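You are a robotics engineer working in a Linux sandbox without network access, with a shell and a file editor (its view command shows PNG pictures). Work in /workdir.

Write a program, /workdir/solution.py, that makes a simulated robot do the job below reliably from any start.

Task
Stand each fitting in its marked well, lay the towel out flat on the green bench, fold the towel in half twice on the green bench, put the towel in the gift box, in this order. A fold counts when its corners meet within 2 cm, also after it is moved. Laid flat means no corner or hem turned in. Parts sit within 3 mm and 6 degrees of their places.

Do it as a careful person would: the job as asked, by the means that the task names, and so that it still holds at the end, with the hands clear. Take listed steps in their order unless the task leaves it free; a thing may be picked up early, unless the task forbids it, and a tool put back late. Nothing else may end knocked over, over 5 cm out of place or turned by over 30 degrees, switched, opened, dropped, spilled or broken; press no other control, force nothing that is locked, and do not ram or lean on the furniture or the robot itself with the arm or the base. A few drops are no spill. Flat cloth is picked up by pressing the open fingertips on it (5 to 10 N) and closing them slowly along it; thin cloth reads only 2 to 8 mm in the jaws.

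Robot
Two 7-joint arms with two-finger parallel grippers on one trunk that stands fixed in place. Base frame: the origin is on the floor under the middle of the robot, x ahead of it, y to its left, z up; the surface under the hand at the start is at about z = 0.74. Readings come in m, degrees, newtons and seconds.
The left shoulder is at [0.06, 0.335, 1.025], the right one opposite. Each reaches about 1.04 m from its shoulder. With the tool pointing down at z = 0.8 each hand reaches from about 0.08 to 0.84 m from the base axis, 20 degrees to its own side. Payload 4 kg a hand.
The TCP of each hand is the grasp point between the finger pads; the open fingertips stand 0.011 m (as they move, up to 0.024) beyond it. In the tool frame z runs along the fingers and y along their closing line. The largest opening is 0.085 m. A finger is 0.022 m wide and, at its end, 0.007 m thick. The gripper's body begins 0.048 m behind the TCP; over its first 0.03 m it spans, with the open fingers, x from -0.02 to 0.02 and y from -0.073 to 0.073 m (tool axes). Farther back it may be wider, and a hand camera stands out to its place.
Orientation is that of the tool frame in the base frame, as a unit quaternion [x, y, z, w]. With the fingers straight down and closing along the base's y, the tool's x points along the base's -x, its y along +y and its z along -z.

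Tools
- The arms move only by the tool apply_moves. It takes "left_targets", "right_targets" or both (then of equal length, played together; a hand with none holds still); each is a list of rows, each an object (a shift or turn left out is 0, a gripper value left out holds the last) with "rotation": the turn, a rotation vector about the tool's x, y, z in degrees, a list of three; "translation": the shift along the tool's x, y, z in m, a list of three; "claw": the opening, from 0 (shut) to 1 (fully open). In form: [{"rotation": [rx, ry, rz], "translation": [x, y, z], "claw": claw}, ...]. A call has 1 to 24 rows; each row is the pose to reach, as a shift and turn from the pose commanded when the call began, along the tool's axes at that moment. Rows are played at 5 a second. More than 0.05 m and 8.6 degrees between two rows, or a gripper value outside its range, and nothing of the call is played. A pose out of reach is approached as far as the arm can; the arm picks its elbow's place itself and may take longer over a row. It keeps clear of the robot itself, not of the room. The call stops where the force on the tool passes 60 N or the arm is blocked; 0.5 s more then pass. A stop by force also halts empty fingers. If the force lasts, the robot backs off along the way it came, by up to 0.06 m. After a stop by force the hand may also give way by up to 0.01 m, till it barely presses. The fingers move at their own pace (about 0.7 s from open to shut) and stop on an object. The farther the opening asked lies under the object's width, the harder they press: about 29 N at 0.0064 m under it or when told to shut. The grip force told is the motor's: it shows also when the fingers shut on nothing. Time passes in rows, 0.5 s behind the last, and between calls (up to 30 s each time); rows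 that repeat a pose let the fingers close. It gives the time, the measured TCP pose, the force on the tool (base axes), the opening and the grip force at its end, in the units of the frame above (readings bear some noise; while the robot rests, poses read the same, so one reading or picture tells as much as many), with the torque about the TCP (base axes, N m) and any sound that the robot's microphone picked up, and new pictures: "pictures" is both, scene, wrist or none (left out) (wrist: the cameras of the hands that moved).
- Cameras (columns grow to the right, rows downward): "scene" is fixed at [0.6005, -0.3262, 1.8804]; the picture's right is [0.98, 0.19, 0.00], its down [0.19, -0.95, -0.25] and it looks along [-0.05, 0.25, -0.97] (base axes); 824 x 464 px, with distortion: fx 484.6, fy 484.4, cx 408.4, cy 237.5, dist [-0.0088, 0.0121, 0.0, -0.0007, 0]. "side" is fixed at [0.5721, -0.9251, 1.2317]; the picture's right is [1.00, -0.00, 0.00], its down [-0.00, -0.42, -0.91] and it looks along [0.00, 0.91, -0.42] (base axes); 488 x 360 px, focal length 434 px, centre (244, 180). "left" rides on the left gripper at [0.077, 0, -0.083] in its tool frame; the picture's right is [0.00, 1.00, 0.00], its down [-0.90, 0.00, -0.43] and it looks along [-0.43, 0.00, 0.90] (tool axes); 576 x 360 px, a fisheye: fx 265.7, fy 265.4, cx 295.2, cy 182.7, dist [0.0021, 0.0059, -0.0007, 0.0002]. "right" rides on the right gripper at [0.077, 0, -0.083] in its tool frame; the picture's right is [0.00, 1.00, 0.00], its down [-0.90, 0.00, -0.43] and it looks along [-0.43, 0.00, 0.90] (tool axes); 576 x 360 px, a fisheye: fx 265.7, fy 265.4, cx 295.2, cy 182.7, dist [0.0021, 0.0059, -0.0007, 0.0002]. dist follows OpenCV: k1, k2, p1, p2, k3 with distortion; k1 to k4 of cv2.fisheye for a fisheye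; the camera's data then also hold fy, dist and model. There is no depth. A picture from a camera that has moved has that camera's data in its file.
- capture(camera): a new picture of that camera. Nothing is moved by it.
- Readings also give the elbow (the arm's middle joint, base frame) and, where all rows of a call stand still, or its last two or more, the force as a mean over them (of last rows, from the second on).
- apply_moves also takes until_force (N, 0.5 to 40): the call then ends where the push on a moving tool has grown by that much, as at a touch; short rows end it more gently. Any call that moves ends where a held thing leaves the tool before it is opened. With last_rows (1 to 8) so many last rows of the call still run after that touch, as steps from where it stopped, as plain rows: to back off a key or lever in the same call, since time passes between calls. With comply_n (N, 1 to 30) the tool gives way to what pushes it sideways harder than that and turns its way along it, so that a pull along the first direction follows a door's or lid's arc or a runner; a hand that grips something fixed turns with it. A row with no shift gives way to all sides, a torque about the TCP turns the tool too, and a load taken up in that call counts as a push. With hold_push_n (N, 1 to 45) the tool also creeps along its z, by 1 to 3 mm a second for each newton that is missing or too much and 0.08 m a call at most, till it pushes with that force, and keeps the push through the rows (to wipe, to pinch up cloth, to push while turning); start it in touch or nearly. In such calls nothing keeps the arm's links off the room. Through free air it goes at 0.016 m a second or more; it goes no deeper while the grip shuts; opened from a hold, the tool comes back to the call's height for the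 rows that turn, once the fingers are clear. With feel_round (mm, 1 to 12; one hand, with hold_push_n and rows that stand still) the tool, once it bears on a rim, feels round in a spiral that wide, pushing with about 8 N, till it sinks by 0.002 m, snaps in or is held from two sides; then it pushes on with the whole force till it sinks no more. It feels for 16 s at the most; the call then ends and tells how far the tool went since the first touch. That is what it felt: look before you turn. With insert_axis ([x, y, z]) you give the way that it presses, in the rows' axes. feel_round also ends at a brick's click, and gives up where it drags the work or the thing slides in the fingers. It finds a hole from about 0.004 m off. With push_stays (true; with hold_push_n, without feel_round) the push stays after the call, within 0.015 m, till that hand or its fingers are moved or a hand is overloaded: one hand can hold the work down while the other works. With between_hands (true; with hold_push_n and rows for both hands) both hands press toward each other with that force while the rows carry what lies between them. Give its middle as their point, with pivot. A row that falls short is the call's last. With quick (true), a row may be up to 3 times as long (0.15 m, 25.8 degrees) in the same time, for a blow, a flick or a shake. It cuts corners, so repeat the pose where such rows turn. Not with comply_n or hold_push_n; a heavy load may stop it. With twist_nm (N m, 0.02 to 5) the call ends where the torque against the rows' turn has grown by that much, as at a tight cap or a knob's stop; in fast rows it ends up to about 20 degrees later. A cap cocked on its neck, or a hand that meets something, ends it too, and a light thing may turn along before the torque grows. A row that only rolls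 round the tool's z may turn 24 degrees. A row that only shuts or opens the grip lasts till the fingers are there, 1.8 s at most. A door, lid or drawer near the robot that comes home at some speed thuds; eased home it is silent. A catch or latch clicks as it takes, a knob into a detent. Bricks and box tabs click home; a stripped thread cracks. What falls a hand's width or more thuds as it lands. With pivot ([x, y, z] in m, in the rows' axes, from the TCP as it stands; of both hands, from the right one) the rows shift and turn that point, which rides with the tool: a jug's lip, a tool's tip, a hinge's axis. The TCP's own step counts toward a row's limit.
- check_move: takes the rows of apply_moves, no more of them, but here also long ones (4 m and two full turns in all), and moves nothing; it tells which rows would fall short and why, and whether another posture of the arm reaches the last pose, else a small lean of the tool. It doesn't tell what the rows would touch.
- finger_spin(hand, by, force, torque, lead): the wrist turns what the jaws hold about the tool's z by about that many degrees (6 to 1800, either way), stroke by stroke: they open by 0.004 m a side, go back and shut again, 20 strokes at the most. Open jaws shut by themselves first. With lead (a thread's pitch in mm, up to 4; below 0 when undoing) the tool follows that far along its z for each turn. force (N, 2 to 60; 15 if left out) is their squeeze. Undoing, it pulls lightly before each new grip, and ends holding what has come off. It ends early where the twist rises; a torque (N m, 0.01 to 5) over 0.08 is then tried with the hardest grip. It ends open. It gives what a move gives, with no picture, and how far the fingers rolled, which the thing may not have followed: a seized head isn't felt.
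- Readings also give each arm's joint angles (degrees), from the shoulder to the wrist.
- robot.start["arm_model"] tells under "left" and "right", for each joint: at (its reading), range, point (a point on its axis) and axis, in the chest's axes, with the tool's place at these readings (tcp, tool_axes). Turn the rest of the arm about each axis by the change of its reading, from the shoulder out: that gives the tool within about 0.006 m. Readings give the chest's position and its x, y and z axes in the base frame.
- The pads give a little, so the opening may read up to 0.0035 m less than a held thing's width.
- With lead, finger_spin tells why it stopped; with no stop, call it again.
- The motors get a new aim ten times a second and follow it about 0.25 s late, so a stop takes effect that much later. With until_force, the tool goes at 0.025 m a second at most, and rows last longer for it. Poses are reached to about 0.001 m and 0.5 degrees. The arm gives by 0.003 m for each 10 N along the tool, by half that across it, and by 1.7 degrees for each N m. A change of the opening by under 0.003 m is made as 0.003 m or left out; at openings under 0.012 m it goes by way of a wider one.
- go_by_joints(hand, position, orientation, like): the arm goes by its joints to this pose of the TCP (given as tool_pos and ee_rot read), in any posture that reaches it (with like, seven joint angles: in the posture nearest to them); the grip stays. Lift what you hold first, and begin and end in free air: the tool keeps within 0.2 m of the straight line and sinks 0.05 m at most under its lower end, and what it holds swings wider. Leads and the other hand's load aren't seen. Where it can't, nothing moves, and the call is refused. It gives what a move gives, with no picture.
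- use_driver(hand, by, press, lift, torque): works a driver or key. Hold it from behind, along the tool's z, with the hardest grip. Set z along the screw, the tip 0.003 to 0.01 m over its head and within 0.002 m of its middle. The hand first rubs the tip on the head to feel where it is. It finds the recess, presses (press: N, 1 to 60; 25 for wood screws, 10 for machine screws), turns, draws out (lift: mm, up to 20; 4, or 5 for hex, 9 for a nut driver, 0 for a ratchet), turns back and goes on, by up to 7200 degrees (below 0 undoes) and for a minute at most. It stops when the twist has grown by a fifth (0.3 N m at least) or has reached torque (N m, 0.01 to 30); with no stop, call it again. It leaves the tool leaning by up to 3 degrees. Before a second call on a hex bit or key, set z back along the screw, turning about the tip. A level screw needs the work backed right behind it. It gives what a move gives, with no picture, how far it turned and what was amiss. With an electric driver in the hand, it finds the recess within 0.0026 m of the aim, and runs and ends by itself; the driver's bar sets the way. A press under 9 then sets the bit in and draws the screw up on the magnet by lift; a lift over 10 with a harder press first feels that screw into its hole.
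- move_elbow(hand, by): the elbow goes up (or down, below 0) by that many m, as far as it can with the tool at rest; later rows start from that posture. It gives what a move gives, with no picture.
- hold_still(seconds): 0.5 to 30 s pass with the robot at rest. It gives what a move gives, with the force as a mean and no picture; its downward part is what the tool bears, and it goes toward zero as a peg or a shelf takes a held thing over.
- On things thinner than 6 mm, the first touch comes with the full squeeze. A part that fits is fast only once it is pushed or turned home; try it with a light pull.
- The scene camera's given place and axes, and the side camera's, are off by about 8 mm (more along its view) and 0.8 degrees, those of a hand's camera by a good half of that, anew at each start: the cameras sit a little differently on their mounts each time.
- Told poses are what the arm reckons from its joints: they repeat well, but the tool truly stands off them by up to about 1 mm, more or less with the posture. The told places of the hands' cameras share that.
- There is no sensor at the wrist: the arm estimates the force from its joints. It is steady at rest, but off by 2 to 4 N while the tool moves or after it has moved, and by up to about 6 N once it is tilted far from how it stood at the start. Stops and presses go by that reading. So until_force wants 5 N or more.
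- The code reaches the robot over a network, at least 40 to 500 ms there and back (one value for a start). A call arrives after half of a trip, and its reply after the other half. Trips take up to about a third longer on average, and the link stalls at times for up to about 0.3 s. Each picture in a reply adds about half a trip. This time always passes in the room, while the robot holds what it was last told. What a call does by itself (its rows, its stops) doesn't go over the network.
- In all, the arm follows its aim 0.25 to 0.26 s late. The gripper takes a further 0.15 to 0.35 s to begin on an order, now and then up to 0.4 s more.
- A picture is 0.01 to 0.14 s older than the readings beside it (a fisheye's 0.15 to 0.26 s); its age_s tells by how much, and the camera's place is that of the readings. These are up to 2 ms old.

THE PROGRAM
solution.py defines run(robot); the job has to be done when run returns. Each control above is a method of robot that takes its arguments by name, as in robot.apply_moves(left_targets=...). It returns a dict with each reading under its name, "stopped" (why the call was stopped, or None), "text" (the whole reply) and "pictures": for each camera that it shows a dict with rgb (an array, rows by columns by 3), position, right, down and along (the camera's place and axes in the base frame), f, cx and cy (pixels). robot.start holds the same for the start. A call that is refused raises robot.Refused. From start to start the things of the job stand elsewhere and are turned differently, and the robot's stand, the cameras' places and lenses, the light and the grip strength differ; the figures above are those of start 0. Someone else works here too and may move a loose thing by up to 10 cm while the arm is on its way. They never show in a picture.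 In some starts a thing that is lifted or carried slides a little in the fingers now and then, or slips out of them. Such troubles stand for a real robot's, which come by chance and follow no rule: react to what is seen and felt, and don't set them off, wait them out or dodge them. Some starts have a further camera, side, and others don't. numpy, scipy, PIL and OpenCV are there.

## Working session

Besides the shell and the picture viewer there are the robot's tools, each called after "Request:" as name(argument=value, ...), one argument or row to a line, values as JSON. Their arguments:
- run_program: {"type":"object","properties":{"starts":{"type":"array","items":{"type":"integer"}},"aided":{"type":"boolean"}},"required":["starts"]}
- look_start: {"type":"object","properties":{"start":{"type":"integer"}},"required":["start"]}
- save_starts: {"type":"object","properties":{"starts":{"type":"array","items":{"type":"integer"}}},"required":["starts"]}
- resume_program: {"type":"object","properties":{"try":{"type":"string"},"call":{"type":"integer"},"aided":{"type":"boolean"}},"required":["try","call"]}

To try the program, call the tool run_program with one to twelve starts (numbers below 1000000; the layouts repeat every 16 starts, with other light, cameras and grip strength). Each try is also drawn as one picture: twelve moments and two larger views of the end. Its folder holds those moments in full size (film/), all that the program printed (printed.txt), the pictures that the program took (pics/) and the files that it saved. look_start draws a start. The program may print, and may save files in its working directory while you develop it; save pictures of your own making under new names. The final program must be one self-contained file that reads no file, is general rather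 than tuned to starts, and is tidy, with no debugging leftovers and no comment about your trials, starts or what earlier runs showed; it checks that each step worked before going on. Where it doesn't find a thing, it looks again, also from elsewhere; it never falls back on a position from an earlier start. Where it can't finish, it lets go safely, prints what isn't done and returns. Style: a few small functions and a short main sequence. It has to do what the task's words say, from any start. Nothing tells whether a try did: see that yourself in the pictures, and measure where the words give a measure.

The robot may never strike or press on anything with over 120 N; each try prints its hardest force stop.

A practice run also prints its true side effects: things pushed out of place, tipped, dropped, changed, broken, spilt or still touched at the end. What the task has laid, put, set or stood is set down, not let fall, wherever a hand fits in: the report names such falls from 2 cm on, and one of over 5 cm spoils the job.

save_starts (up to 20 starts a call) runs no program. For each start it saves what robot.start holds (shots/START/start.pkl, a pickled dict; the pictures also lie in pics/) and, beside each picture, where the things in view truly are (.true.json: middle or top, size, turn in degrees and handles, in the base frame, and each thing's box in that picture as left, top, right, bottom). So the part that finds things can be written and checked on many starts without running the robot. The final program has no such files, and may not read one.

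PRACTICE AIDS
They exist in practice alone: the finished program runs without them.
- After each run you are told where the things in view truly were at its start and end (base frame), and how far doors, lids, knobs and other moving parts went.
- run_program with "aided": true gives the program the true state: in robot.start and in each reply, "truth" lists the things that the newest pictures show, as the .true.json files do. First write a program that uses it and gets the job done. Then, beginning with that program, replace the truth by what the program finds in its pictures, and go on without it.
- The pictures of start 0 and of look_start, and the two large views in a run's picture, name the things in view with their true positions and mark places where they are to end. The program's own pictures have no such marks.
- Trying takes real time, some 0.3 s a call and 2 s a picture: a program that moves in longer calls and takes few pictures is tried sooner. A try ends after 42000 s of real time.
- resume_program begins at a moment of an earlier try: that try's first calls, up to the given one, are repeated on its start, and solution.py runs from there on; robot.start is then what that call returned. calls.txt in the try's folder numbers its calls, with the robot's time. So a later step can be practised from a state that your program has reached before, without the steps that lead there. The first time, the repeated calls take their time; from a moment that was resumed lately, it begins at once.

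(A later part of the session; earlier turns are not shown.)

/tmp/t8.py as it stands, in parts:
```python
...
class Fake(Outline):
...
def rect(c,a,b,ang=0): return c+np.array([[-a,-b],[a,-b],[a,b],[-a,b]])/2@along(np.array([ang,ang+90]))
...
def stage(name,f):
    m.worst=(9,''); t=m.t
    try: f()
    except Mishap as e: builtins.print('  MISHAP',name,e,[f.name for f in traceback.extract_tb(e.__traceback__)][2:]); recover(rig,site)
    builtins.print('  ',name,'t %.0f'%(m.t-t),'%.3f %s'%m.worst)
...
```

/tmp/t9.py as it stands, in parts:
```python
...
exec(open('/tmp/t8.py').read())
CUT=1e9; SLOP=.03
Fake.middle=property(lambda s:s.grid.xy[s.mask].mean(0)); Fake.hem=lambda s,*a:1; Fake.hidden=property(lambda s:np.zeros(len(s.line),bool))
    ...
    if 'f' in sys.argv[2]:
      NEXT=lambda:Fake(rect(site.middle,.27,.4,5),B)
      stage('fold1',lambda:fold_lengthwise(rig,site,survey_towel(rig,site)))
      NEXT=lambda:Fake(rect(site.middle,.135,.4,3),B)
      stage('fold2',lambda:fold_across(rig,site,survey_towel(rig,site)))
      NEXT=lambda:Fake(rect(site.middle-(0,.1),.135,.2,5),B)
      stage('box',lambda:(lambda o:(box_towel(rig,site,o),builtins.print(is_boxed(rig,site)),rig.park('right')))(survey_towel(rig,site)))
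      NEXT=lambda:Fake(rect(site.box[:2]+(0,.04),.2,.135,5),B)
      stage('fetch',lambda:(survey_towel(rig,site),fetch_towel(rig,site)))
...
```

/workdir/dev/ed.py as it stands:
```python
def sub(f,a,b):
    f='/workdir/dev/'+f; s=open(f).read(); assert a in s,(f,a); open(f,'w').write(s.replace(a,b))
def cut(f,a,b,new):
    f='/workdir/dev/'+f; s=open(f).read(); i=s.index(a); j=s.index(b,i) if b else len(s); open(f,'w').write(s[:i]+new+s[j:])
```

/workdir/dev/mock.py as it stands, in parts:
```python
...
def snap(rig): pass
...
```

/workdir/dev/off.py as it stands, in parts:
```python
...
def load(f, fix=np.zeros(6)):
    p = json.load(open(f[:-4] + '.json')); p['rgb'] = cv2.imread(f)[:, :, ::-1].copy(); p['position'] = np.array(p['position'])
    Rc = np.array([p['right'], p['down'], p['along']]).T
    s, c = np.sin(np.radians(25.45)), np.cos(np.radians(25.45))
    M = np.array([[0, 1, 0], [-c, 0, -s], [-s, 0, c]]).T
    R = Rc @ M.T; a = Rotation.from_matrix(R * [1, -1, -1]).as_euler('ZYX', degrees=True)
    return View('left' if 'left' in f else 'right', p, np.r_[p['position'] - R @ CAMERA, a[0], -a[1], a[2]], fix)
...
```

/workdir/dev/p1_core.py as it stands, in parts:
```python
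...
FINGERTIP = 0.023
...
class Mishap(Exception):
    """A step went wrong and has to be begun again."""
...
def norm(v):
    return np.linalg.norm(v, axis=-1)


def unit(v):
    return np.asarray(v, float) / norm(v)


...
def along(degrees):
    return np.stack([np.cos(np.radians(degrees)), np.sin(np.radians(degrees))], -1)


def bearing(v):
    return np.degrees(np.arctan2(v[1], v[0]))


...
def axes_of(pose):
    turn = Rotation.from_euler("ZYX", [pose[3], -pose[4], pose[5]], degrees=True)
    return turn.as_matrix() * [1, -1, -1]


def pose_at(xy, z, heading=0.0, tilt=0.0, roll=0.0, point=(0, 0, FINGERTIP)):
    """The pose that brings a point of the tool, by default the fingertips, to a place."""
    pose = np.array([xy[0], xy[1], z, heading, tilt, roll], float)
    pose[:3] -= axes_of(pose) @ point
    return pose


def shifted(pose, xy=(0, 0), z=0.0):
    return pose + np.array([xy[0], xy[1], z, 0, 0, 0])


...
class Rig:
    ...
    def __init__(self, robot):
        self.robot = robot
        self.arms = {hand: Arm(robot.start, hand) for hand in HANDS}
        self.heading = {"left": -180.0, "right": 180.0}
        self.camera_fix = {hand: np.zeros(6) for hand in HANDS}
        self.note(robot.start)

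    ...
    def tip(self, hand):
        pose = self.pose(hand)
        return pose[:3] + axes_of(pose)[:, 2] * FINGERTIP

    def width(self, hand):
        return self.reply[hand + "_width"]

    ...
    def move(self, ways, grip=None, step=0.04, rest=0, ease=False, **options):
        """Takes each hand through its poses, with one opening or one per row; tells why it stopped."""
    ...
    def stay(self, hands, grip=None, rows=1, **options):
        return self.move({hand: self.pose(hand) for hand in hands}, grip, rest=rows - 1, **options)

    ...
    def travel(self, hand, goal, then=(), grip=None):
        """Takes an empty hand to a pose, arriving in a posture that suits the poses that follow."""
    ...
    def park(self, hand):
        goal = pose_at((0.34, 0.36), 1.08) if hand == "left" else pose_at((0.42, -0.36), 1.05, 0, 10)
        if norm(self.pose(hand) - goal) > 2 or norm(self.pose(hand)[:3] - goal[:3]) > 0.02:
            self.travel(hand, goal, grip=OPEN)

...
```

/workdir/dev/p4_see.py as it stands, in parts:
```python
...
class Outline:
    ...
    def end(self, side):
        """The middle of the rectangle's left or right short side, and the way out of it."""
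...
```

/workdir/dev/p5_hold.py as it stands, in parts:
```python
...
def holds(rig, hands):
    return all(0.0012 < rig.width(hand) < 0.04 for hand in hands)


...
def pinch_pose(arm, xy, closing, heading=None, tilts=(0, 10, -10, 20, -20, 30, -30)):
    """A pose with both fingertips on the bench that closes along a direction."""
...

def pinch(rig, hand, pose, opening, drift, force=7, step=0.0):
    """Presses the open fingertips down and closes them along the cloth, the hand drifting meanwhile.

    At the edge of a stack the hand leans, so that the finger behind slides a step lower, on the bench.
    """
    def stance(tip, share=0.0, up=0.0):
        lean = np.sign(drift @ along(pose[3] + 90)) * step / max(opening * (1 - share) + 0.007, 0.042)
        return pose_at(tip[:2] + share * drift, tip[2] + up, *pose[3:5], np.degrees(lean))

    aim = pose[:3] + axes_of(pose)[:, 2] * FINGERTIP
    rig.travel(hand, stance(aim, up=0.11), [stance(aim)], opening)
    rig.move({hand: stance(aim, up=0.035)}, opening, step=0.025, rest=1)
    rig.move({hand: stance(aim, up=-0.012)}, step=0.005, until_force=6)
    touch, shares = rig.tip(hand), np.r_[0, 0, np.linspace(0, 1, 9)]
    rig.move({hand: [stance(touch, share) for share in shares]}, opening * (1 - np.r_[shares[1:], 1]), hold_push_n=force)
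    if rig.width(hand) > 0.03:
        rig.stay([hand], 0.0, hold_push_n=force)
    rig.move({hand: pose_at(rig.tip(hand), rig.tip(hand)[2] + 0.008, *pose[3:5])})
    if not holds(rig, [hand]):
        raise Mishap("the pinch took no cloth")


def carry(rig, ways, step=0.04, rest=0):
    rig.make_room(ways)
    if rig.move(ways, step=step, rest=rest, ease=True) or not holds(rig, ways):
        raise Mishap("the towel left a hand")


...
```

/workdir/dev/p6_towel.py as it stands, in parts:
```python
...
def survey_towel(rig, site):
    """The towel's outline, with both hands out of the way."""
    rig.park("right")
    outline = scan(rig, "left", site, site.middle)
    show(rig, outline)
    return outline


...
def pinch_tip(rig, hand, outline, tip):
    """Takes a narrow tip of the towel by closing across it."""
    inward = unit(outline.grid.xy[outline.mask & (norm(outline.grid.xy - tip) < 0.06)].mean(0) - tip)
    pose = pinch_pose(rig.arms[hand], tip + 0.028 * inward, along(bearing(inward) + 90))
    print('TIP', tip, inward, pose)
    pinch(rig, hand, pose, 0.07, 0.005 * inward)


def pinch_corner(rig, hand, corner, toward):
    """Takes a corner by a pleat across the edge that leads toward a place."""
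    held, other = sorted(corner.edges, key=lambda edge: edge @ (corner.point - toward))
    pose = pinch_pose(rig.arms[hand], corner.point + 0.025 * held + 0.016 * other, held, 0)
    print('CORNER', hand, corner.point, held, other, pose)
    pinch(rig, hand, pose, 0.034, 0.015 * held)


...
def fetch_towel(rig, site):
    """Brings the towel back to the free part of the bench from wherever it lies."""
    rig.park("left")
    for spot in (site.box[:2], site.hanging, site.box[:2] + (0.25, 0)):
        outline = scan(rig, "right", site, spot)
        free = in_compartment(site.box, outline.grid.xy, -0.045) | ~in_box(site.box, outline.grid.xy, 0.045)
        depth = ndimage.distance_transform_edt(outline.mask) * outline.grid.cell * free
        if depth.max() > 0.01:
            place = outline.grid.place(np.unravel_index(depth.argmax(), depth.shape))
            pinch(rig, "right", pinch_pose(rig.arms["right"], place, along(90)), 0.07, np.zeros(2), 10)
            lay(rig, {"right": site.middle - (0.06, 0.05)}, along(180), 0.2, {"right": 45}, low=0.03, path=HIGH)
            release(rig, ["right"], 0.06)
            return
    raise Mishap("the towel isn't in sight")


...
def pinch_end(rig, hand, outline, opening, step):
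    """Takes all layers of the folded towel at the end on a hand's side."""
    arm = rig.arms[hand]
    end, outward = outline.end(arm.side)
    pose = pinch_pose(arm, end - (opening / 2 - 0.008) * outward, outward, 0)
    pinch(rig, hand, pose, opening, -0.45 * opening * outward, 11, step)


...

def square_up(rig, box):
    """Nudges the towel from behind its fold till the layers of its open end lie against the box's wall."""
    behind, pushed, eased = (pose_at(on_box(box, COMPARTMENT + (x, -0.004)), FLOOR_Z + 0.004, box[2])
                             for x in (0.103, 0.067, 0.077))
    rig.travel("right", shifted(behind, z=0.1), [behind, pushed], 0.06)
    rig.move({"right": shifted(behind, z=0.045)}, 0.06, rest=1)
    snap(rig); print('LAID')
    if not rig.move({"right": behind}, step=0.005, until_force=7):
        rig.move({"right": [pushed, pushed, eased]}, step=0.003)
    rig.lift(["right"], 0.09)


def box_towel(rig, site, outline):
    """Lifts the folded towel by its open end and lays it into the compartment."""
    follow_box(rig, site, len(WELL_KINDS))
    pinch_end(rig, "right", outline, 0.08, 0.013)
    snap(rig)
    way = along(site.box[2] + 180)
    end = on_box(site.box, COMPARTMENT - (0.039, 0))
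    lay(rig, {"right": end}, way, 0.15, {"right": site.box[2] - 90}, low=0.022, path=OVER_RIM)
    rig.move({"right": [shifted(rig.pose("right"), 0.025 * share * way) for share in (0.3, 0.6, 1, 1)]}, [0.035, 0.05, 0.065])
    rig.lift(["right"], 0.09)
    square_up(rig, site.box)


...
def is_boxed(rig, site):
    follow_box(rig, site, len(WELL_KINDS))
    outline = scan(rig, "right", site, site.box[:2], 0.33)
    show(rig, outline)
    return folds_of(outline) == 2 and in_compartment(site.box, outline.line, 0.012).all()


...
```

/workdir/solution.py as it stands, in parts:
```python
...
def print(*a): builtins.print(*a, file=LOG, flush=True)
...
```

Request:
save_starts(
  starts=[22,32,33,34,35,36,37,38,39,40,41,42,43,44,45,46,47,48,49,50],
)

```text
shots/22: start.pkl, pics/000_scene.true.json, pics/000_right.true.json, pics/000_left.true.json, pics/000_side.true.json
shots/32: start.pkl, pics/000_scene.true.json, pics/000_right.true.json, pics/000_left.true.json, pics/000_side.true.json
shots/33: start.pkl, pics/000_scene.true.json, pics/000_right.true.json, pics/000_left.true.json, pics/000_side.true.json
shots/34: start.pkl, pics/000_scene.true.json, pics/000_right.true.json, pics/000_left.true.json, pics/000_side.true.json
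shots/35: start.pkl, pics/000_scene.true.json, pics/000_right.true.json, pics/000_left.true.json, pics/000_side.true.json
shots/36: start.pkl, pics/000_scene.true.json, pics/000_right.true.json, pics/000_left.true.json, pics/000_side.true.json
shots/37: start.pkl, pics/000_scene.true.json, pics/000_right.true.json, pics/000_left.true.json, pics/000_side.true.json
shots/38: start.pkl, pics/000_scene.true.json, pics/000_right.true.json, pics/000_left.true.json, pics/000_side.true.json
shots/39: start.pkl, pics/000_scene.true.json, pics/000_right.true.json, pics/000_left.true.json, pics/000_side.true.json
shots/40: start.pkl, pics/000_scene.true.json, pics/000_right.true.json, pics/000_left.true.json, pics/000_side.true.json
shots/41: start.pkl, pics/000_scene.true.json, pics/000_right.true.json, pics/000_left.true.json, pics/000_side.true.json
shots/42: start.pkl, pics/000_scene.true.json, pics/000_right.true.json, pics/000_left.true.json, pics/000_side.true.json
shots/43: start.pkl, pics/000_scene.true.json, pics/000_right.true.json, pics/000_left.true.json, pics/000_side.true.json
shots/44: start.pkl, pics/000_scene.true.json, pics/000_right.true.json, pics/000_left.true.json, pics/000_side.true.json
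shots/45: start.pkl, pics/000_scene.true.json, pics/000_right.true.json, pics/000_left.true.json, pics/000_side.true.json
shots/46: start.pkl, pics/000_scene.true.json, pics/000_right.true.json, pics/000_left.true.json, pics/000_side.true.json
shots/47: start.pkl, pics/000_scene.true.json, pics/000_right.true.json, pics/000_left.true.json, pics/000_side.true.json
shots/48: start.pkl, pics/000_scene.true.json, pics/000_right.true.json, pics/000_left.true.json, pics/000_side.true.json
shots/49: start.pkl, pics/000_scene.true.json, pics/000_right.true.json, pics/000_left.true.json, pics/000_side.true.json
shots/50: start.pkl, pics/000_scene.true.json, pics/000_right.true.json, pics/000_left.true.json, pics/000_side.true.json
```

```bash
cd /workdir; for d in runs/00[5-9]_start7 runs/009_start1 runs/010_start7; do [ -f $d/solution.py ] && { echo "== $d"; awk '/^def fold_(len|first|long|once|edge)/{f=1} f&&/^def /&&!/fold_(len|first|long|once|edge)/{f=0} f{print}' $d/solution.py; }; done | head -90; python3 - <<'E'
import pickle,numpy as np
for s in [22,23]+list(range(32,51)):
    S=pickle.load(open(f'shots/{s}/start.pkl','rb')); print(s,np.round(S['left_joint angles']).astype(int),np.round(S['right_joint angles']).astype(int),np.round(S['left_tool_pos'],2),np.round(S['right_tool_pos'],2),np.round(S['chest position'],3))
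E
```

```text
== runs/005_start7
== runs/007_start7
def fold_lengthwise(rig, site, outline):
    """Lifts the towel by both ends of its long middle line and lays it down doubled."""
    centre, (across, length), _ = outline.rectangle()
    corners = np.array([corner.point for corner in outline.corners() if corner.clean])
    for hand, arm in rig.arms.items():
        outward = length * np.sign(length[1]) * arm.side
        end = corners[(corners - centre) @ outward > 0].mean(0)
        pinch(rig, hand, pinch_pose(arm, end - 0.022 * outward, across, -90 * arm.side), 0.04, 0.004 * outward)
    lay_between(rig, site.middle - (0.06, 0), -1, 0.12, *abreast(rig), drag=0.1)
    release(rig, HANDS, 0.03)


== runs/008_start7
def fold_lengthwise(rig, site, outline):
    """Lifts the towel by both ends of its long middle line and lays it down doubled, along x beside the box."""
    centre, (across, length), _ = outline.rectangle()
    corners = np.array([corner.point for corner in outline.corners() if corner.clean])
    for hand, arm in rig.arms.items():
        outward = length * np.sign(length[1]) * arm.side
        end = corners[(corners - centre) @ outward > 0].mean(0) + 0.004 * across * np.sign(across[0])
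        pinch(rig, hand, pinch_pose(arm, end - 0.022 * outward, across, -90), 0.04, 0.004 * outward)
    lay_between(rig, site.middle + (0.05, -0.17), -90, 0.135, line=180)
    release(rig, HANDS, 0.03)


== runs/009_start1
def fold_lengthwise(rig, site, outline):
    """Lifts the towel by both ends of its long middle line and lays it down doubled."""
    centre, (across, length), _ = outline.rectangle()
    corners = np.array([corner.point for corner in outline.corners() if corner.clean])
    for hand, arm in rig.arms.items():
        outward = length * np.sign(length[1]) * arm.side
        end = corners[(corners - centre) @ outward > 0].mean(0)
        pinch(rig, hand, pinch_pose(arm, end - 0.022 * outward, across, -90), 0.04, 0.004 * outward)
    span = norm(rig.tip("left") - rig.tip("right")) + 0.003
    lay_between(rig, site.middle - (0.06, 0), 180, 0.135, span)
    release(rig, HANDS, 0.03)


== runs/010_start7
def fold_lengthwise(rig, site, outline):
    """Lifts the towel by both ends of its long middle line and lays it down doubled."""
    centre, (across, length), _ = outline.rectangle()
    corners = np.array([corner.point for corner in outline.corners() if corner.clean])
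    for hand, arm in rig.arms.items():
        outward = length * np.sign(length[1]) * arm.side
        end = corners[(corners - centre) @ outward > 0].mean(0) + 0.004 * across * np.sign(across[0])
        pinch(rig, hand, pinch_pose(arm, end - 0.022 * outward, across, -90), 0.04, 0.004 * outward)
    span = norm(rig.tip("left") - rig.tip("right")) + 0.003
    lay_between(rig, site.middle - (0.06, 0), 180, 0.135, span)
    release(rig, HANDS, 0.03)


22 [ -7  26 -36  80  15  79 151] [ -50    6   -4   97    0   77 -134] [0.5  0.2  1.04] [ 0.3  -0.58  1.07] [ 0.    -0.     1.025]
23 [  33   32   51   85  -26   75 -159] [ -1  20 -38  87  12  77 142] [0.54 0.32 0.98] [ 0.44 -0.14  1.04] [0.    0.    1.025]
32 [ -4  21 -24  84   8  77 160] [-25  31 -58  89  27  75 143] [0.49 0.23 1.04] [ 0.49 -0.24  1.  ] [-0.     0.     1.025]
33 [ -1  33 -42  73  21  82 141] [-34  35 -78  82  34  90 138] [0.52 0.14 1.03] [ 0.48 -0.26  1.07] [0.    0.    1.025]
34 [  2  30 -28  83  14  71 148] [-47  36 -88  90  36  89 139] [0.52 0.17 0.98] [ 0.45 -0.3   1.06] [-0.    -0.     1.025]
35 [-12  22 -32  91  12  70 158] [-26  32 -63  86  29  80 141] [0.48 0.25 1.  ] [ 0.49 -0.23  1.02] [-0.    -0.     1.025]
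36 [ -8  29 -41  80  19  78 147] [ -9  18 -44  88  13  79 144] [0.51 0.19 1.03] [ 0.43 -0.17  1.06] [-0.     0.     1.025]
37 [  2  28 -27  79  12  76 150] [  36   31   61   88  -27   77 -153] [0.52 0.17 1.01] [ 0.52 -0.34  1.  ] [-0.    -0.     1.025]
38 [-27  20 -66  89  19  83 140] [-20  31 -55  86  26  76 143] [0.42 0.2  1.07] [ 0.5  -0.22  1.01] [ 0.    -0.     1.025]
39 [-43  26 -73  88  25  84 150] [  4  34 -34  77  19  74 141] [0.45 0.3  1.07] [ 0.53 -0.13  0.98] [0.    0.    1.025]
40 [ -9  20 -48  82  14  85 141] [-37  38 -80  89  38  85 135] [0.43 0.15 1.09] [ 0.47 -0.27  1.03] [0.    0.    1.025]
41 [-10  30 -43  86  21  72 145] [-24  32 -60  89  29  75 141] [0.51 0.2  0.99] [ 0.49 -0.23  1.  ] [-0.     0.     1.025]
42 [-29  29 -60  90  25  76 146] [-16  31 -51  84  25  76 143] [0.48 0.26 1.01] [ 0.5 -0.2  1. ] [0.    0.    1.025]
43 [-18  29 -47  90  22  71 147] [ -8  33 -46  82  24  75 141] [0.49 0.23 0.99] [ 0.52 -0.17  0.99] [-0.    -0.     1.025]
44 [ -4  20 -42  86  14  79 141] [-14  33 -50  86  26  73 141] [0.44 0.15 1.06] [ 0.51 -0.2   0.98] [0.    0.    1.025]
45 [-30  35 -72  85  33  84 138] [ -1  31 -37  75  19  80 144] [0.49 0.24 1.03] [ 0.52 -0.15  1.02] [-0.    -0.     1.025]
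46 [ -9  35 -49  82  26  76 139] [-24  38 -55  82  31  76 148] [0.52 0.17 0.99] [ 0.54 -0.27  0.98] [ 0.    -0.     1.025]
47 [-30  34 -67  91  32  76 139] [  2  33 -35  78  19  75 142] [0.48 0.25 1.  ] [ 0.52 -0.14  0.99] [ 0.    -0.     1.025]
48 [-15  23 -41  82  15  81 154] [ -8  18 -44  85  13  81 143] [0.49 0.24 1.06] [ 0.43 -0.16  1.07] [0.    0.    1.025]
49 [ -7  33 -44  81  23  75 142] [-26  32 -63  86  28  79 142] [0.52 0.17 0.99] [ 0.49 -0.24  1.02] [ 0.    -0.     1.025]
50 [ 20  22 -18  76   7  83 142] [  26   33   52   80  -26   79 -154] [0.45 0.08 1.07] [ 0.56 -0.37  1.  ] [0.    0.    1.025]
```

```bash
cd /workdir/dev; mkdir -p old015; cp p*.py old015/; python3 - <<'E'
from ed import *
sub('p1_core.py','''        self.heading = {"left": -180.0, "right": 180.0}
''','''        self.heading = {hand: -arm.side * robot.start[hand + "_joint angles"][6] for hand, arm in self.arms.items()}
''')
cut('p5_hold.py','def pinch(rig','def carry(','''def pinch(rig, grasps, opening, force=7, step=0.0):
    """Presses the open fingertips down and closes them along the cloth; a grasp is a hand's pose and its drift meanwhile.

    At the edge of a stack the hand leans, so that the finger behind slides a step lower, on the bench.
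    """
    def stance(hand, tip, share=0.0, up=0.0):
        pose, drift = grasps[hand]
        lean = np.sign(drift @ along(pose[3] + 90)) * step / max(opening * (1 - share) + 0.007, 0.042)
        return pose_at(tip[:2] + share * drift, tip[2] + up, *pose[3:5], np.degrees(lean))

    for hand, (pose, _) in grasps.items():
        aim = pose[:3] + axes_of(pose)[:, 2] * FINGERTIP
        rig.travel(hand, stance(hand, aim, up=0.11), [stance(hand, aim)], opening)
        rig.move({hand: stance(hand, aim, up=0.035)}, opening, step=0.025, rest=1)
        rig.move({hand: stance(hand, aim, up=-0.012)}, step=0.005, until_force=6)
    shares = np.r_[0, 0, np.linspace(0, 1, 9)]
    rig.move({hand: [stance(hand, rig.tip(hand), share) for share in shares] for hand in grasps},
             opening * (1 - np.r_[shares[1:], 1]), hold_push_n=force)
    if max(rig.width(hand) for hand in grasps) > 0.03:
        rig.stay(grasps, 0.0, hold_push_n=force)
    rig.move({hand: pose_at(rig.tip(hand), rig.tip(hand)[2] + 0.008, *pose[3:5]) for hand, (pose, _) in grasps.items()})
    if not holds(rig, grasps):
        raise Mishap("the pinch took no cloth")


''')
sub('p6_towel.py','pinch(rig, hand, pose, 0.07, 0.005 * inward)','pinch(rig, {hand: (pose, 0.005 * inward)}, 0.07)')
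sub('p6_towel.py','pinch(rig, hand, pose, 0.034, 0.015 * held)','pinch(rig, {hand: (pose, 0.015 * held)}, 0.034)')
sub('p6_towel.py','pinch(rig, "right", pinch_pose(rig.arms["right"], place, along(90)), 0.07, np.zeros(2), 10)','pinch(rig, {"right": (pinch_pose(rig.arms["right"], place, along(90)), np.zeros(2))}, 0.07, 10)')
cut('p6_towel.py','def fold_lengthwise','def square_up','''def scoop(rig, edges, outward, plies, heading=0):
    """Takes all plies at a place on an edge with each hand: the inner finger stays, the outer one sweeps the edge in."""
    opening = {1: OP1, 2: 0.06, 4: 0.08}[plies]
    pinch(rig, {hand: (pinch_pose(rig.arms[hand], edge - (opening / 2 - 0.008) * outward, outward, heading),
                       -0.45 * opening * outward) for hand, edge in edges.items()}, opening, 7 if plies == 1 else 11, 0.0034 * plies)


def fold_over(rig, edges, goals, outward, plies, heading):
    """Carries an edge over in an arc, sets it on the opposite one and sweeps it flat."""
    scoop(rig, edges, outward, plies, heading)
    snap(rig)
    arcs = {}
    for hand, edge in edges.items():
        way = goals[hand] - edge + (2 * (edge - rig.tip(hand)[:2]) @ outward + 0.009) * outward
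        arcs[hand] = [shifted(rig.pose(hand), share * way, up * norm(way))
                      for share, up in ((0.05, 0.1), (0.5, 0.41), (0.85, 0.21), (1, 0.053))]
    carry(rig, arcs, 0.02)
    snap(rig)
    rig.stay(edges, 0.04)
    snap(rig)
    rig.move({hand: [shifted(rig.pose(hand), -0.06 * outward, 0.003), shifted(rig.pose(hand), -0.07 * outward, 0.08)]
              for hand in edges}, step=0.012)


def fold_lengthwise(rig, site, outline):
    """Carries the near long edge over to the far one, a little to the right: the second fold draws it back."""
    corners = np.array(sorted((corner.point for corner in outline.corners() if corner.clean), key=lambda xy: xy[0]))
    near, far = (pair[np.argsort(-pair[:, 1])] for pair in (corners[:2], corners[2:]))
    leftward = unit((near + far)[0] - (near + far)[1])
    span = norm(near[0] - near[1]) - 0.1
    spans = span, min(norm(far[0] - far[1]) - 0.1, span + 0.008)
    edges, goals = ({hand: pair.mean(0) + (arm.side * length / 2 - shift) * unit(pair[0] - pair[1]) for hand, arm in rig.arms.items()}
                    for pair, length, shift in zip((near, far), spans, (0, SHIFT)))
    print('FOLD1', near, far, edges, goals)
    fold_over(rig, edges, goals, along(bearing(leftward) + 90), 1, -90)


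def fold_across(rig, site, outline):
    """Carries the left end of the doubled towel over to the right end."""
    (left, outward), (right, _) = outline.end(1), outline.end(-1)
    fold_over(rig, {"left": left}, {"left": right}, outward, 2, 0)


''')
sub('p6_towel.py','''    pinch_end(rig, "right", outline, 0.08, 0.013)
''','''    end, outward = outline.end(-1)
    scoop(rig, {"right": end}, outward, 4)
''')
E
sed -i 's/^CUT=1e9; SLOP=.03/CUT=1e9; SLOP=.03; OP1=.04; SHIFT=.008/' /tmp/t9.py
python3 - <<'E'
s=open('/tmp/t9.py').read()
s=s.replace("""      NEXT=lambda:Fake(rect(site.middle,.27,.4,5),B)
      stage('fold1',lambda:fold_lengthwise(rig,site,survey_towel(rig,site)))
      NEXT=lambda:Fake(rect(site.middle,.135,.4,3),B)
      stage('fold2',lambda:fold_across(rig,site,survey_towel(rig,site)))
      NEXT=lambda:Fake(rect(site.middle-(0,.1),.135,.2,5),B)
      stage('box',lambda:(lambda o:(box_towel(rig,site,o),builtins.print(is_boxed(rig,site)),rig.park('right')))(survey_towel(rig,site)))
""","""      for dx in (-.025,.035):
        NEXT=lambda:Fake(rect(site.middle+(dx,0),.27,.4,dx*200),B)
        stage('fold1',lambda:fold_lengthwise(rig,site,survey_towel(rig,site)))
        NEXT=lambda:Fake(rect(site.middle+(dx+.067,0),.135,.4,3),B)
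        stage('fold2',lambda:fold_across(rig,site,survey_towel(rig,site)))
        NEXT=lambda:Fake(rect(site.middle+(dx+.067,-.1),.135,.2,5),B)
        stage('box',lambda:(lambda o:(box_towel(rig,site,o),is_boxed(rig,site),rig.park('right')))(survey_towel(rig,site)))
""")
open('/tmp/t9.py','w').write(s)
E
(python3 /tmp/t9.py 012 f > /tmp/m1.txt 2>&1 &  python3 /tmp/t9.py 34 f > /tmp/m2.txt 2>&1; wait); cut -c1-170 /tmp/m1.txt /tmp/m2.txt; grep -h "STATE flat" -B3 ../runs/015_start{27,18}/log.txt | cut -c1-150
```

```text
0.485 0.02
  MISHAP fold1 a move would leave an arm no room ['fold_lengthwise', 'fold_over', 'scoop', 'pinch', 'move']
   fold1 t 15 0.023 pinch<scoop
   fold2 t 23 0.032 pinch<scoop
   box t 54 0.024 travel<look_at
  MISHAP fold1 a move would leave an arm no room ['fold_lengthwise', 'fold_over', 'move']
   fold1 t 40 0.030 pinch<scoop
   fold2 t 24 0.032 pinch<scoop
   box t 51 0.026 travel<look_at
   fetch t 36 0.034 travel<pinch
0.485 0.12
   fold1 t 36 0.020 travel<pinch
   fold2 t 32 0.032 pinch<scoop
   box t 56 0.030 travel<look_at
    fold_over<fold_lengthwise 0.006 jump4 ('l', [-4, 47, 12, 88, -12, 47, 103]) ('r', [39, 77, 1, 17, -1, 86, -122])
    fold_over<fold_lengthwise 0.006 jump0 ('l', [-4, 47, 12, 88, -12, 47, 103]) ('r', [39, 77, 1, 17, -1, 86, -122])
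  MISHAP fold1 a move would leave an arm no room ['fold_lengthwise', 'fold_over', 'move']
    recover<stage 0.006 jump0 ('r', [39, 77, 1, 17, -1, 86, -122])
Traceback (most recent call last):
  File "<string>", line 16, in stage
  File "/tmp/t9.py", line 27, in <lambda>
    stage('fold1',lambda:fold_lengthwise(rig,site,survey_towel(rig,site)))
                         ~~~~~~~~~~~~~~~^^^^^^^^^^^^^^^^^^^^^^^^^^^^^^^^^
  File "/workdir/dev/p6_towel.py", line 197, in fold_lengthwise
    fold_over(rig, edges, goals, along(bearing(leftward) + 90), 1, -90)
    ~~~~~~~~~^^^^^^^^^^^^^^^^^^^^^^^^^^^^^^^^^^^^^^^^^^^^^^^^^^^^^^^^^^
  File "/workdir/dev/p6_towel.py", line 183, in fold_over
    rig.move({hand: [shifted(rig.pose(hand), -0.06 * outward, 0.003), shifted(rig.pose(hand), -0.07 * outward, 0.08)]
    ~~~~~~~~^^^^^^^^^^^^^^^^^^^^^^^^^^^^^^^^^^^^^^^^^^^^^^^^^^^^^^^^^^^^^^^^^^^^^^^^^^^^^^^^^^^^^^^^^^^^^^^^^^^^^^^^^
  File "/workdir/dev/p1_core.py", line 229, in move
    raise Mishap("a move would leave an arm no room")
x.Mishap: a move would leave an arm no room

During handling of the above exception, another exception occurred:

Traceback (most recent call last):
  File "/tmp/t9.py", line 27, in <module>
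    stage('fold1',lambda:fold_lengthwise(rig,site,survey_towel(rig,site)))
    ~~~~~^^^^^^^^^^^^^^^^^^^^^^^^^^^^^^^^^^^^^^^^^^^^^^^^^^^^^^^^^^^^^^^^^
  File "<string>", line 17, in stage
  File "/workdir/dev/p6_towel.py", line 124, in recover
    rig.lift([hand], max(0.9 - rig.tip(hand)[2], 0.0))
    ~~~~~~~~^^^^^^^^^^^^^^^^^^^^^^^^^^^^^^^^^^^^^^^^^^
  File "/workdir/dev/p1_core.py", line 262, in lift
    return self.move({hand: shifted(self.pose(hand), z=by) for hand in hands}, grip, step)
           ~~~~~~~~~^^^^^^^^^^^^^^^^^^^^^^^^^^^^^^^^^^^^^^^^^^^^^^^^^^^^^^^^^^^^^^^^^^^^^^
  File "/workdir/dev/p1_core.py", line 229, in move
    raise Mishap("a move would leave an arm no room")
x.Mishap: a move would leave an arm no room
0.635 0.02
   fold1 t 30 0.042 pinch<scoop
   fold2 t 28 0.032 pinch<scoop
   box t 50 0.027 travel<look_at
  MISHAP fold1 a move would leave an arm no room ['fold_lengthwise', 'fold_over', 'move']
    lift<recover -0.010 jump11 ('r', [31, 70, 2, 9, -2, 101, -113])
   fold1 t 40 -0.010 lift<recover
   fold2 t 23 0.032 pinch<scoop
   box t 47 0.030 travel<look_at
   fetch t 35 0.052 travel<park
0.635 0.12
   fold1 t 31 0.039 fold_over<fold_lengthwise
   fold2 t 37 0.032 pinch<scoop
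   box t 55 0.052 travel<look_at
  MISHAP fold1 a move would leave an arm no room ['fold_lengthwise', 'fold_over', 'carry', 'move']
   fold1 t 26 0.068 travel<pinch
   fold2 t 29 0.032 pinch<scoop
   box t 52 0.054 travel<look_at
   fetch t 32 0.041 lift<release
OUTLINE area 0.940 c [0.451  0.2214] ang -1 size [0.2673 0.3796] [([0.305, 0.031], 75, 1), ([0.573, 0.031], 89, 1), ([0.587, 0.409], 90, 1), ([0.318, 
231 0s(2) snap  PIC
232 0s(1) snap  PIC
STATE flat 232
--
OUTLINE area 0.978 c [0.5005 0.179 ] ang 0 size [0.273 0.384] [([0.377, -0.019], 93, 1), ([0.64, -0.015], 87, 1), ([0.64, 0.37], 92, 1), ([0.372, 0.37
251 0s(4) snap  PIC
252 0s(3) snap  PIC
STATE flat 252
```

```bash
cd /workdir; ls dev runs | head -100; wc -l dev/p*.py dev/shim.py dev/e8.py dev/e10.py
```

```text
dev:
base0.py
base1.py
crop.py
e1.py
e10.py
e2.py
e3.py
e4.py
e5.py
e6.py
e7.py
e8.py
e9.py
ed.py
kin.py
lg.sh
mk.sh
mock.py
mont.py
off.py
old015
old_p4.txt
old_p5.txt
p1_core.py
p2_box.py
p3_fit.py
p4_see.py
p5_hold.py
p6_towel.py
shim.py
sm.sh
tops.py
vis0.py
zoom.py

runs:
002_start0
003_start14
003_start2
003_start5
003_start7
004_start10
004_start14
004_start2
004_start7
005_start0
005_start1
005_start2
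005_start3
005_start4
005_start5
005_start6
005_start7
006_start0
006_start10
006_start11
006_start4
006_start6
006_start9
007_start0
007_start1
007_start10
007_start12
007_start13
007_start2
007_start3
007_start4
007_start5
007_start6
007_start7
007_start9
008_start0
008_start1
008_start11
008_start13
008_start14
008_start15
008_start2
008_start3
008_start4
008_start5
008_start7
008_start8
009_start1
010_start7
011_start0
011_start10
011_start11
011_start12
011_start13
011_start2
011_start3
011_start4
011_start5
011_start6
011_start7
011_start9
012_start2
013_start2
  423 dev/p1_core.py
  171 dev/p2_box.py
  260 dev/p3_fit.py
  112 dev/p4_see.py
  191 dev/p5_hold.py
  265 dev/p6_towel.py
   63 dev/shim.py
   31 dev/e8.py
   53 dev/e10.py
 1569 total
```

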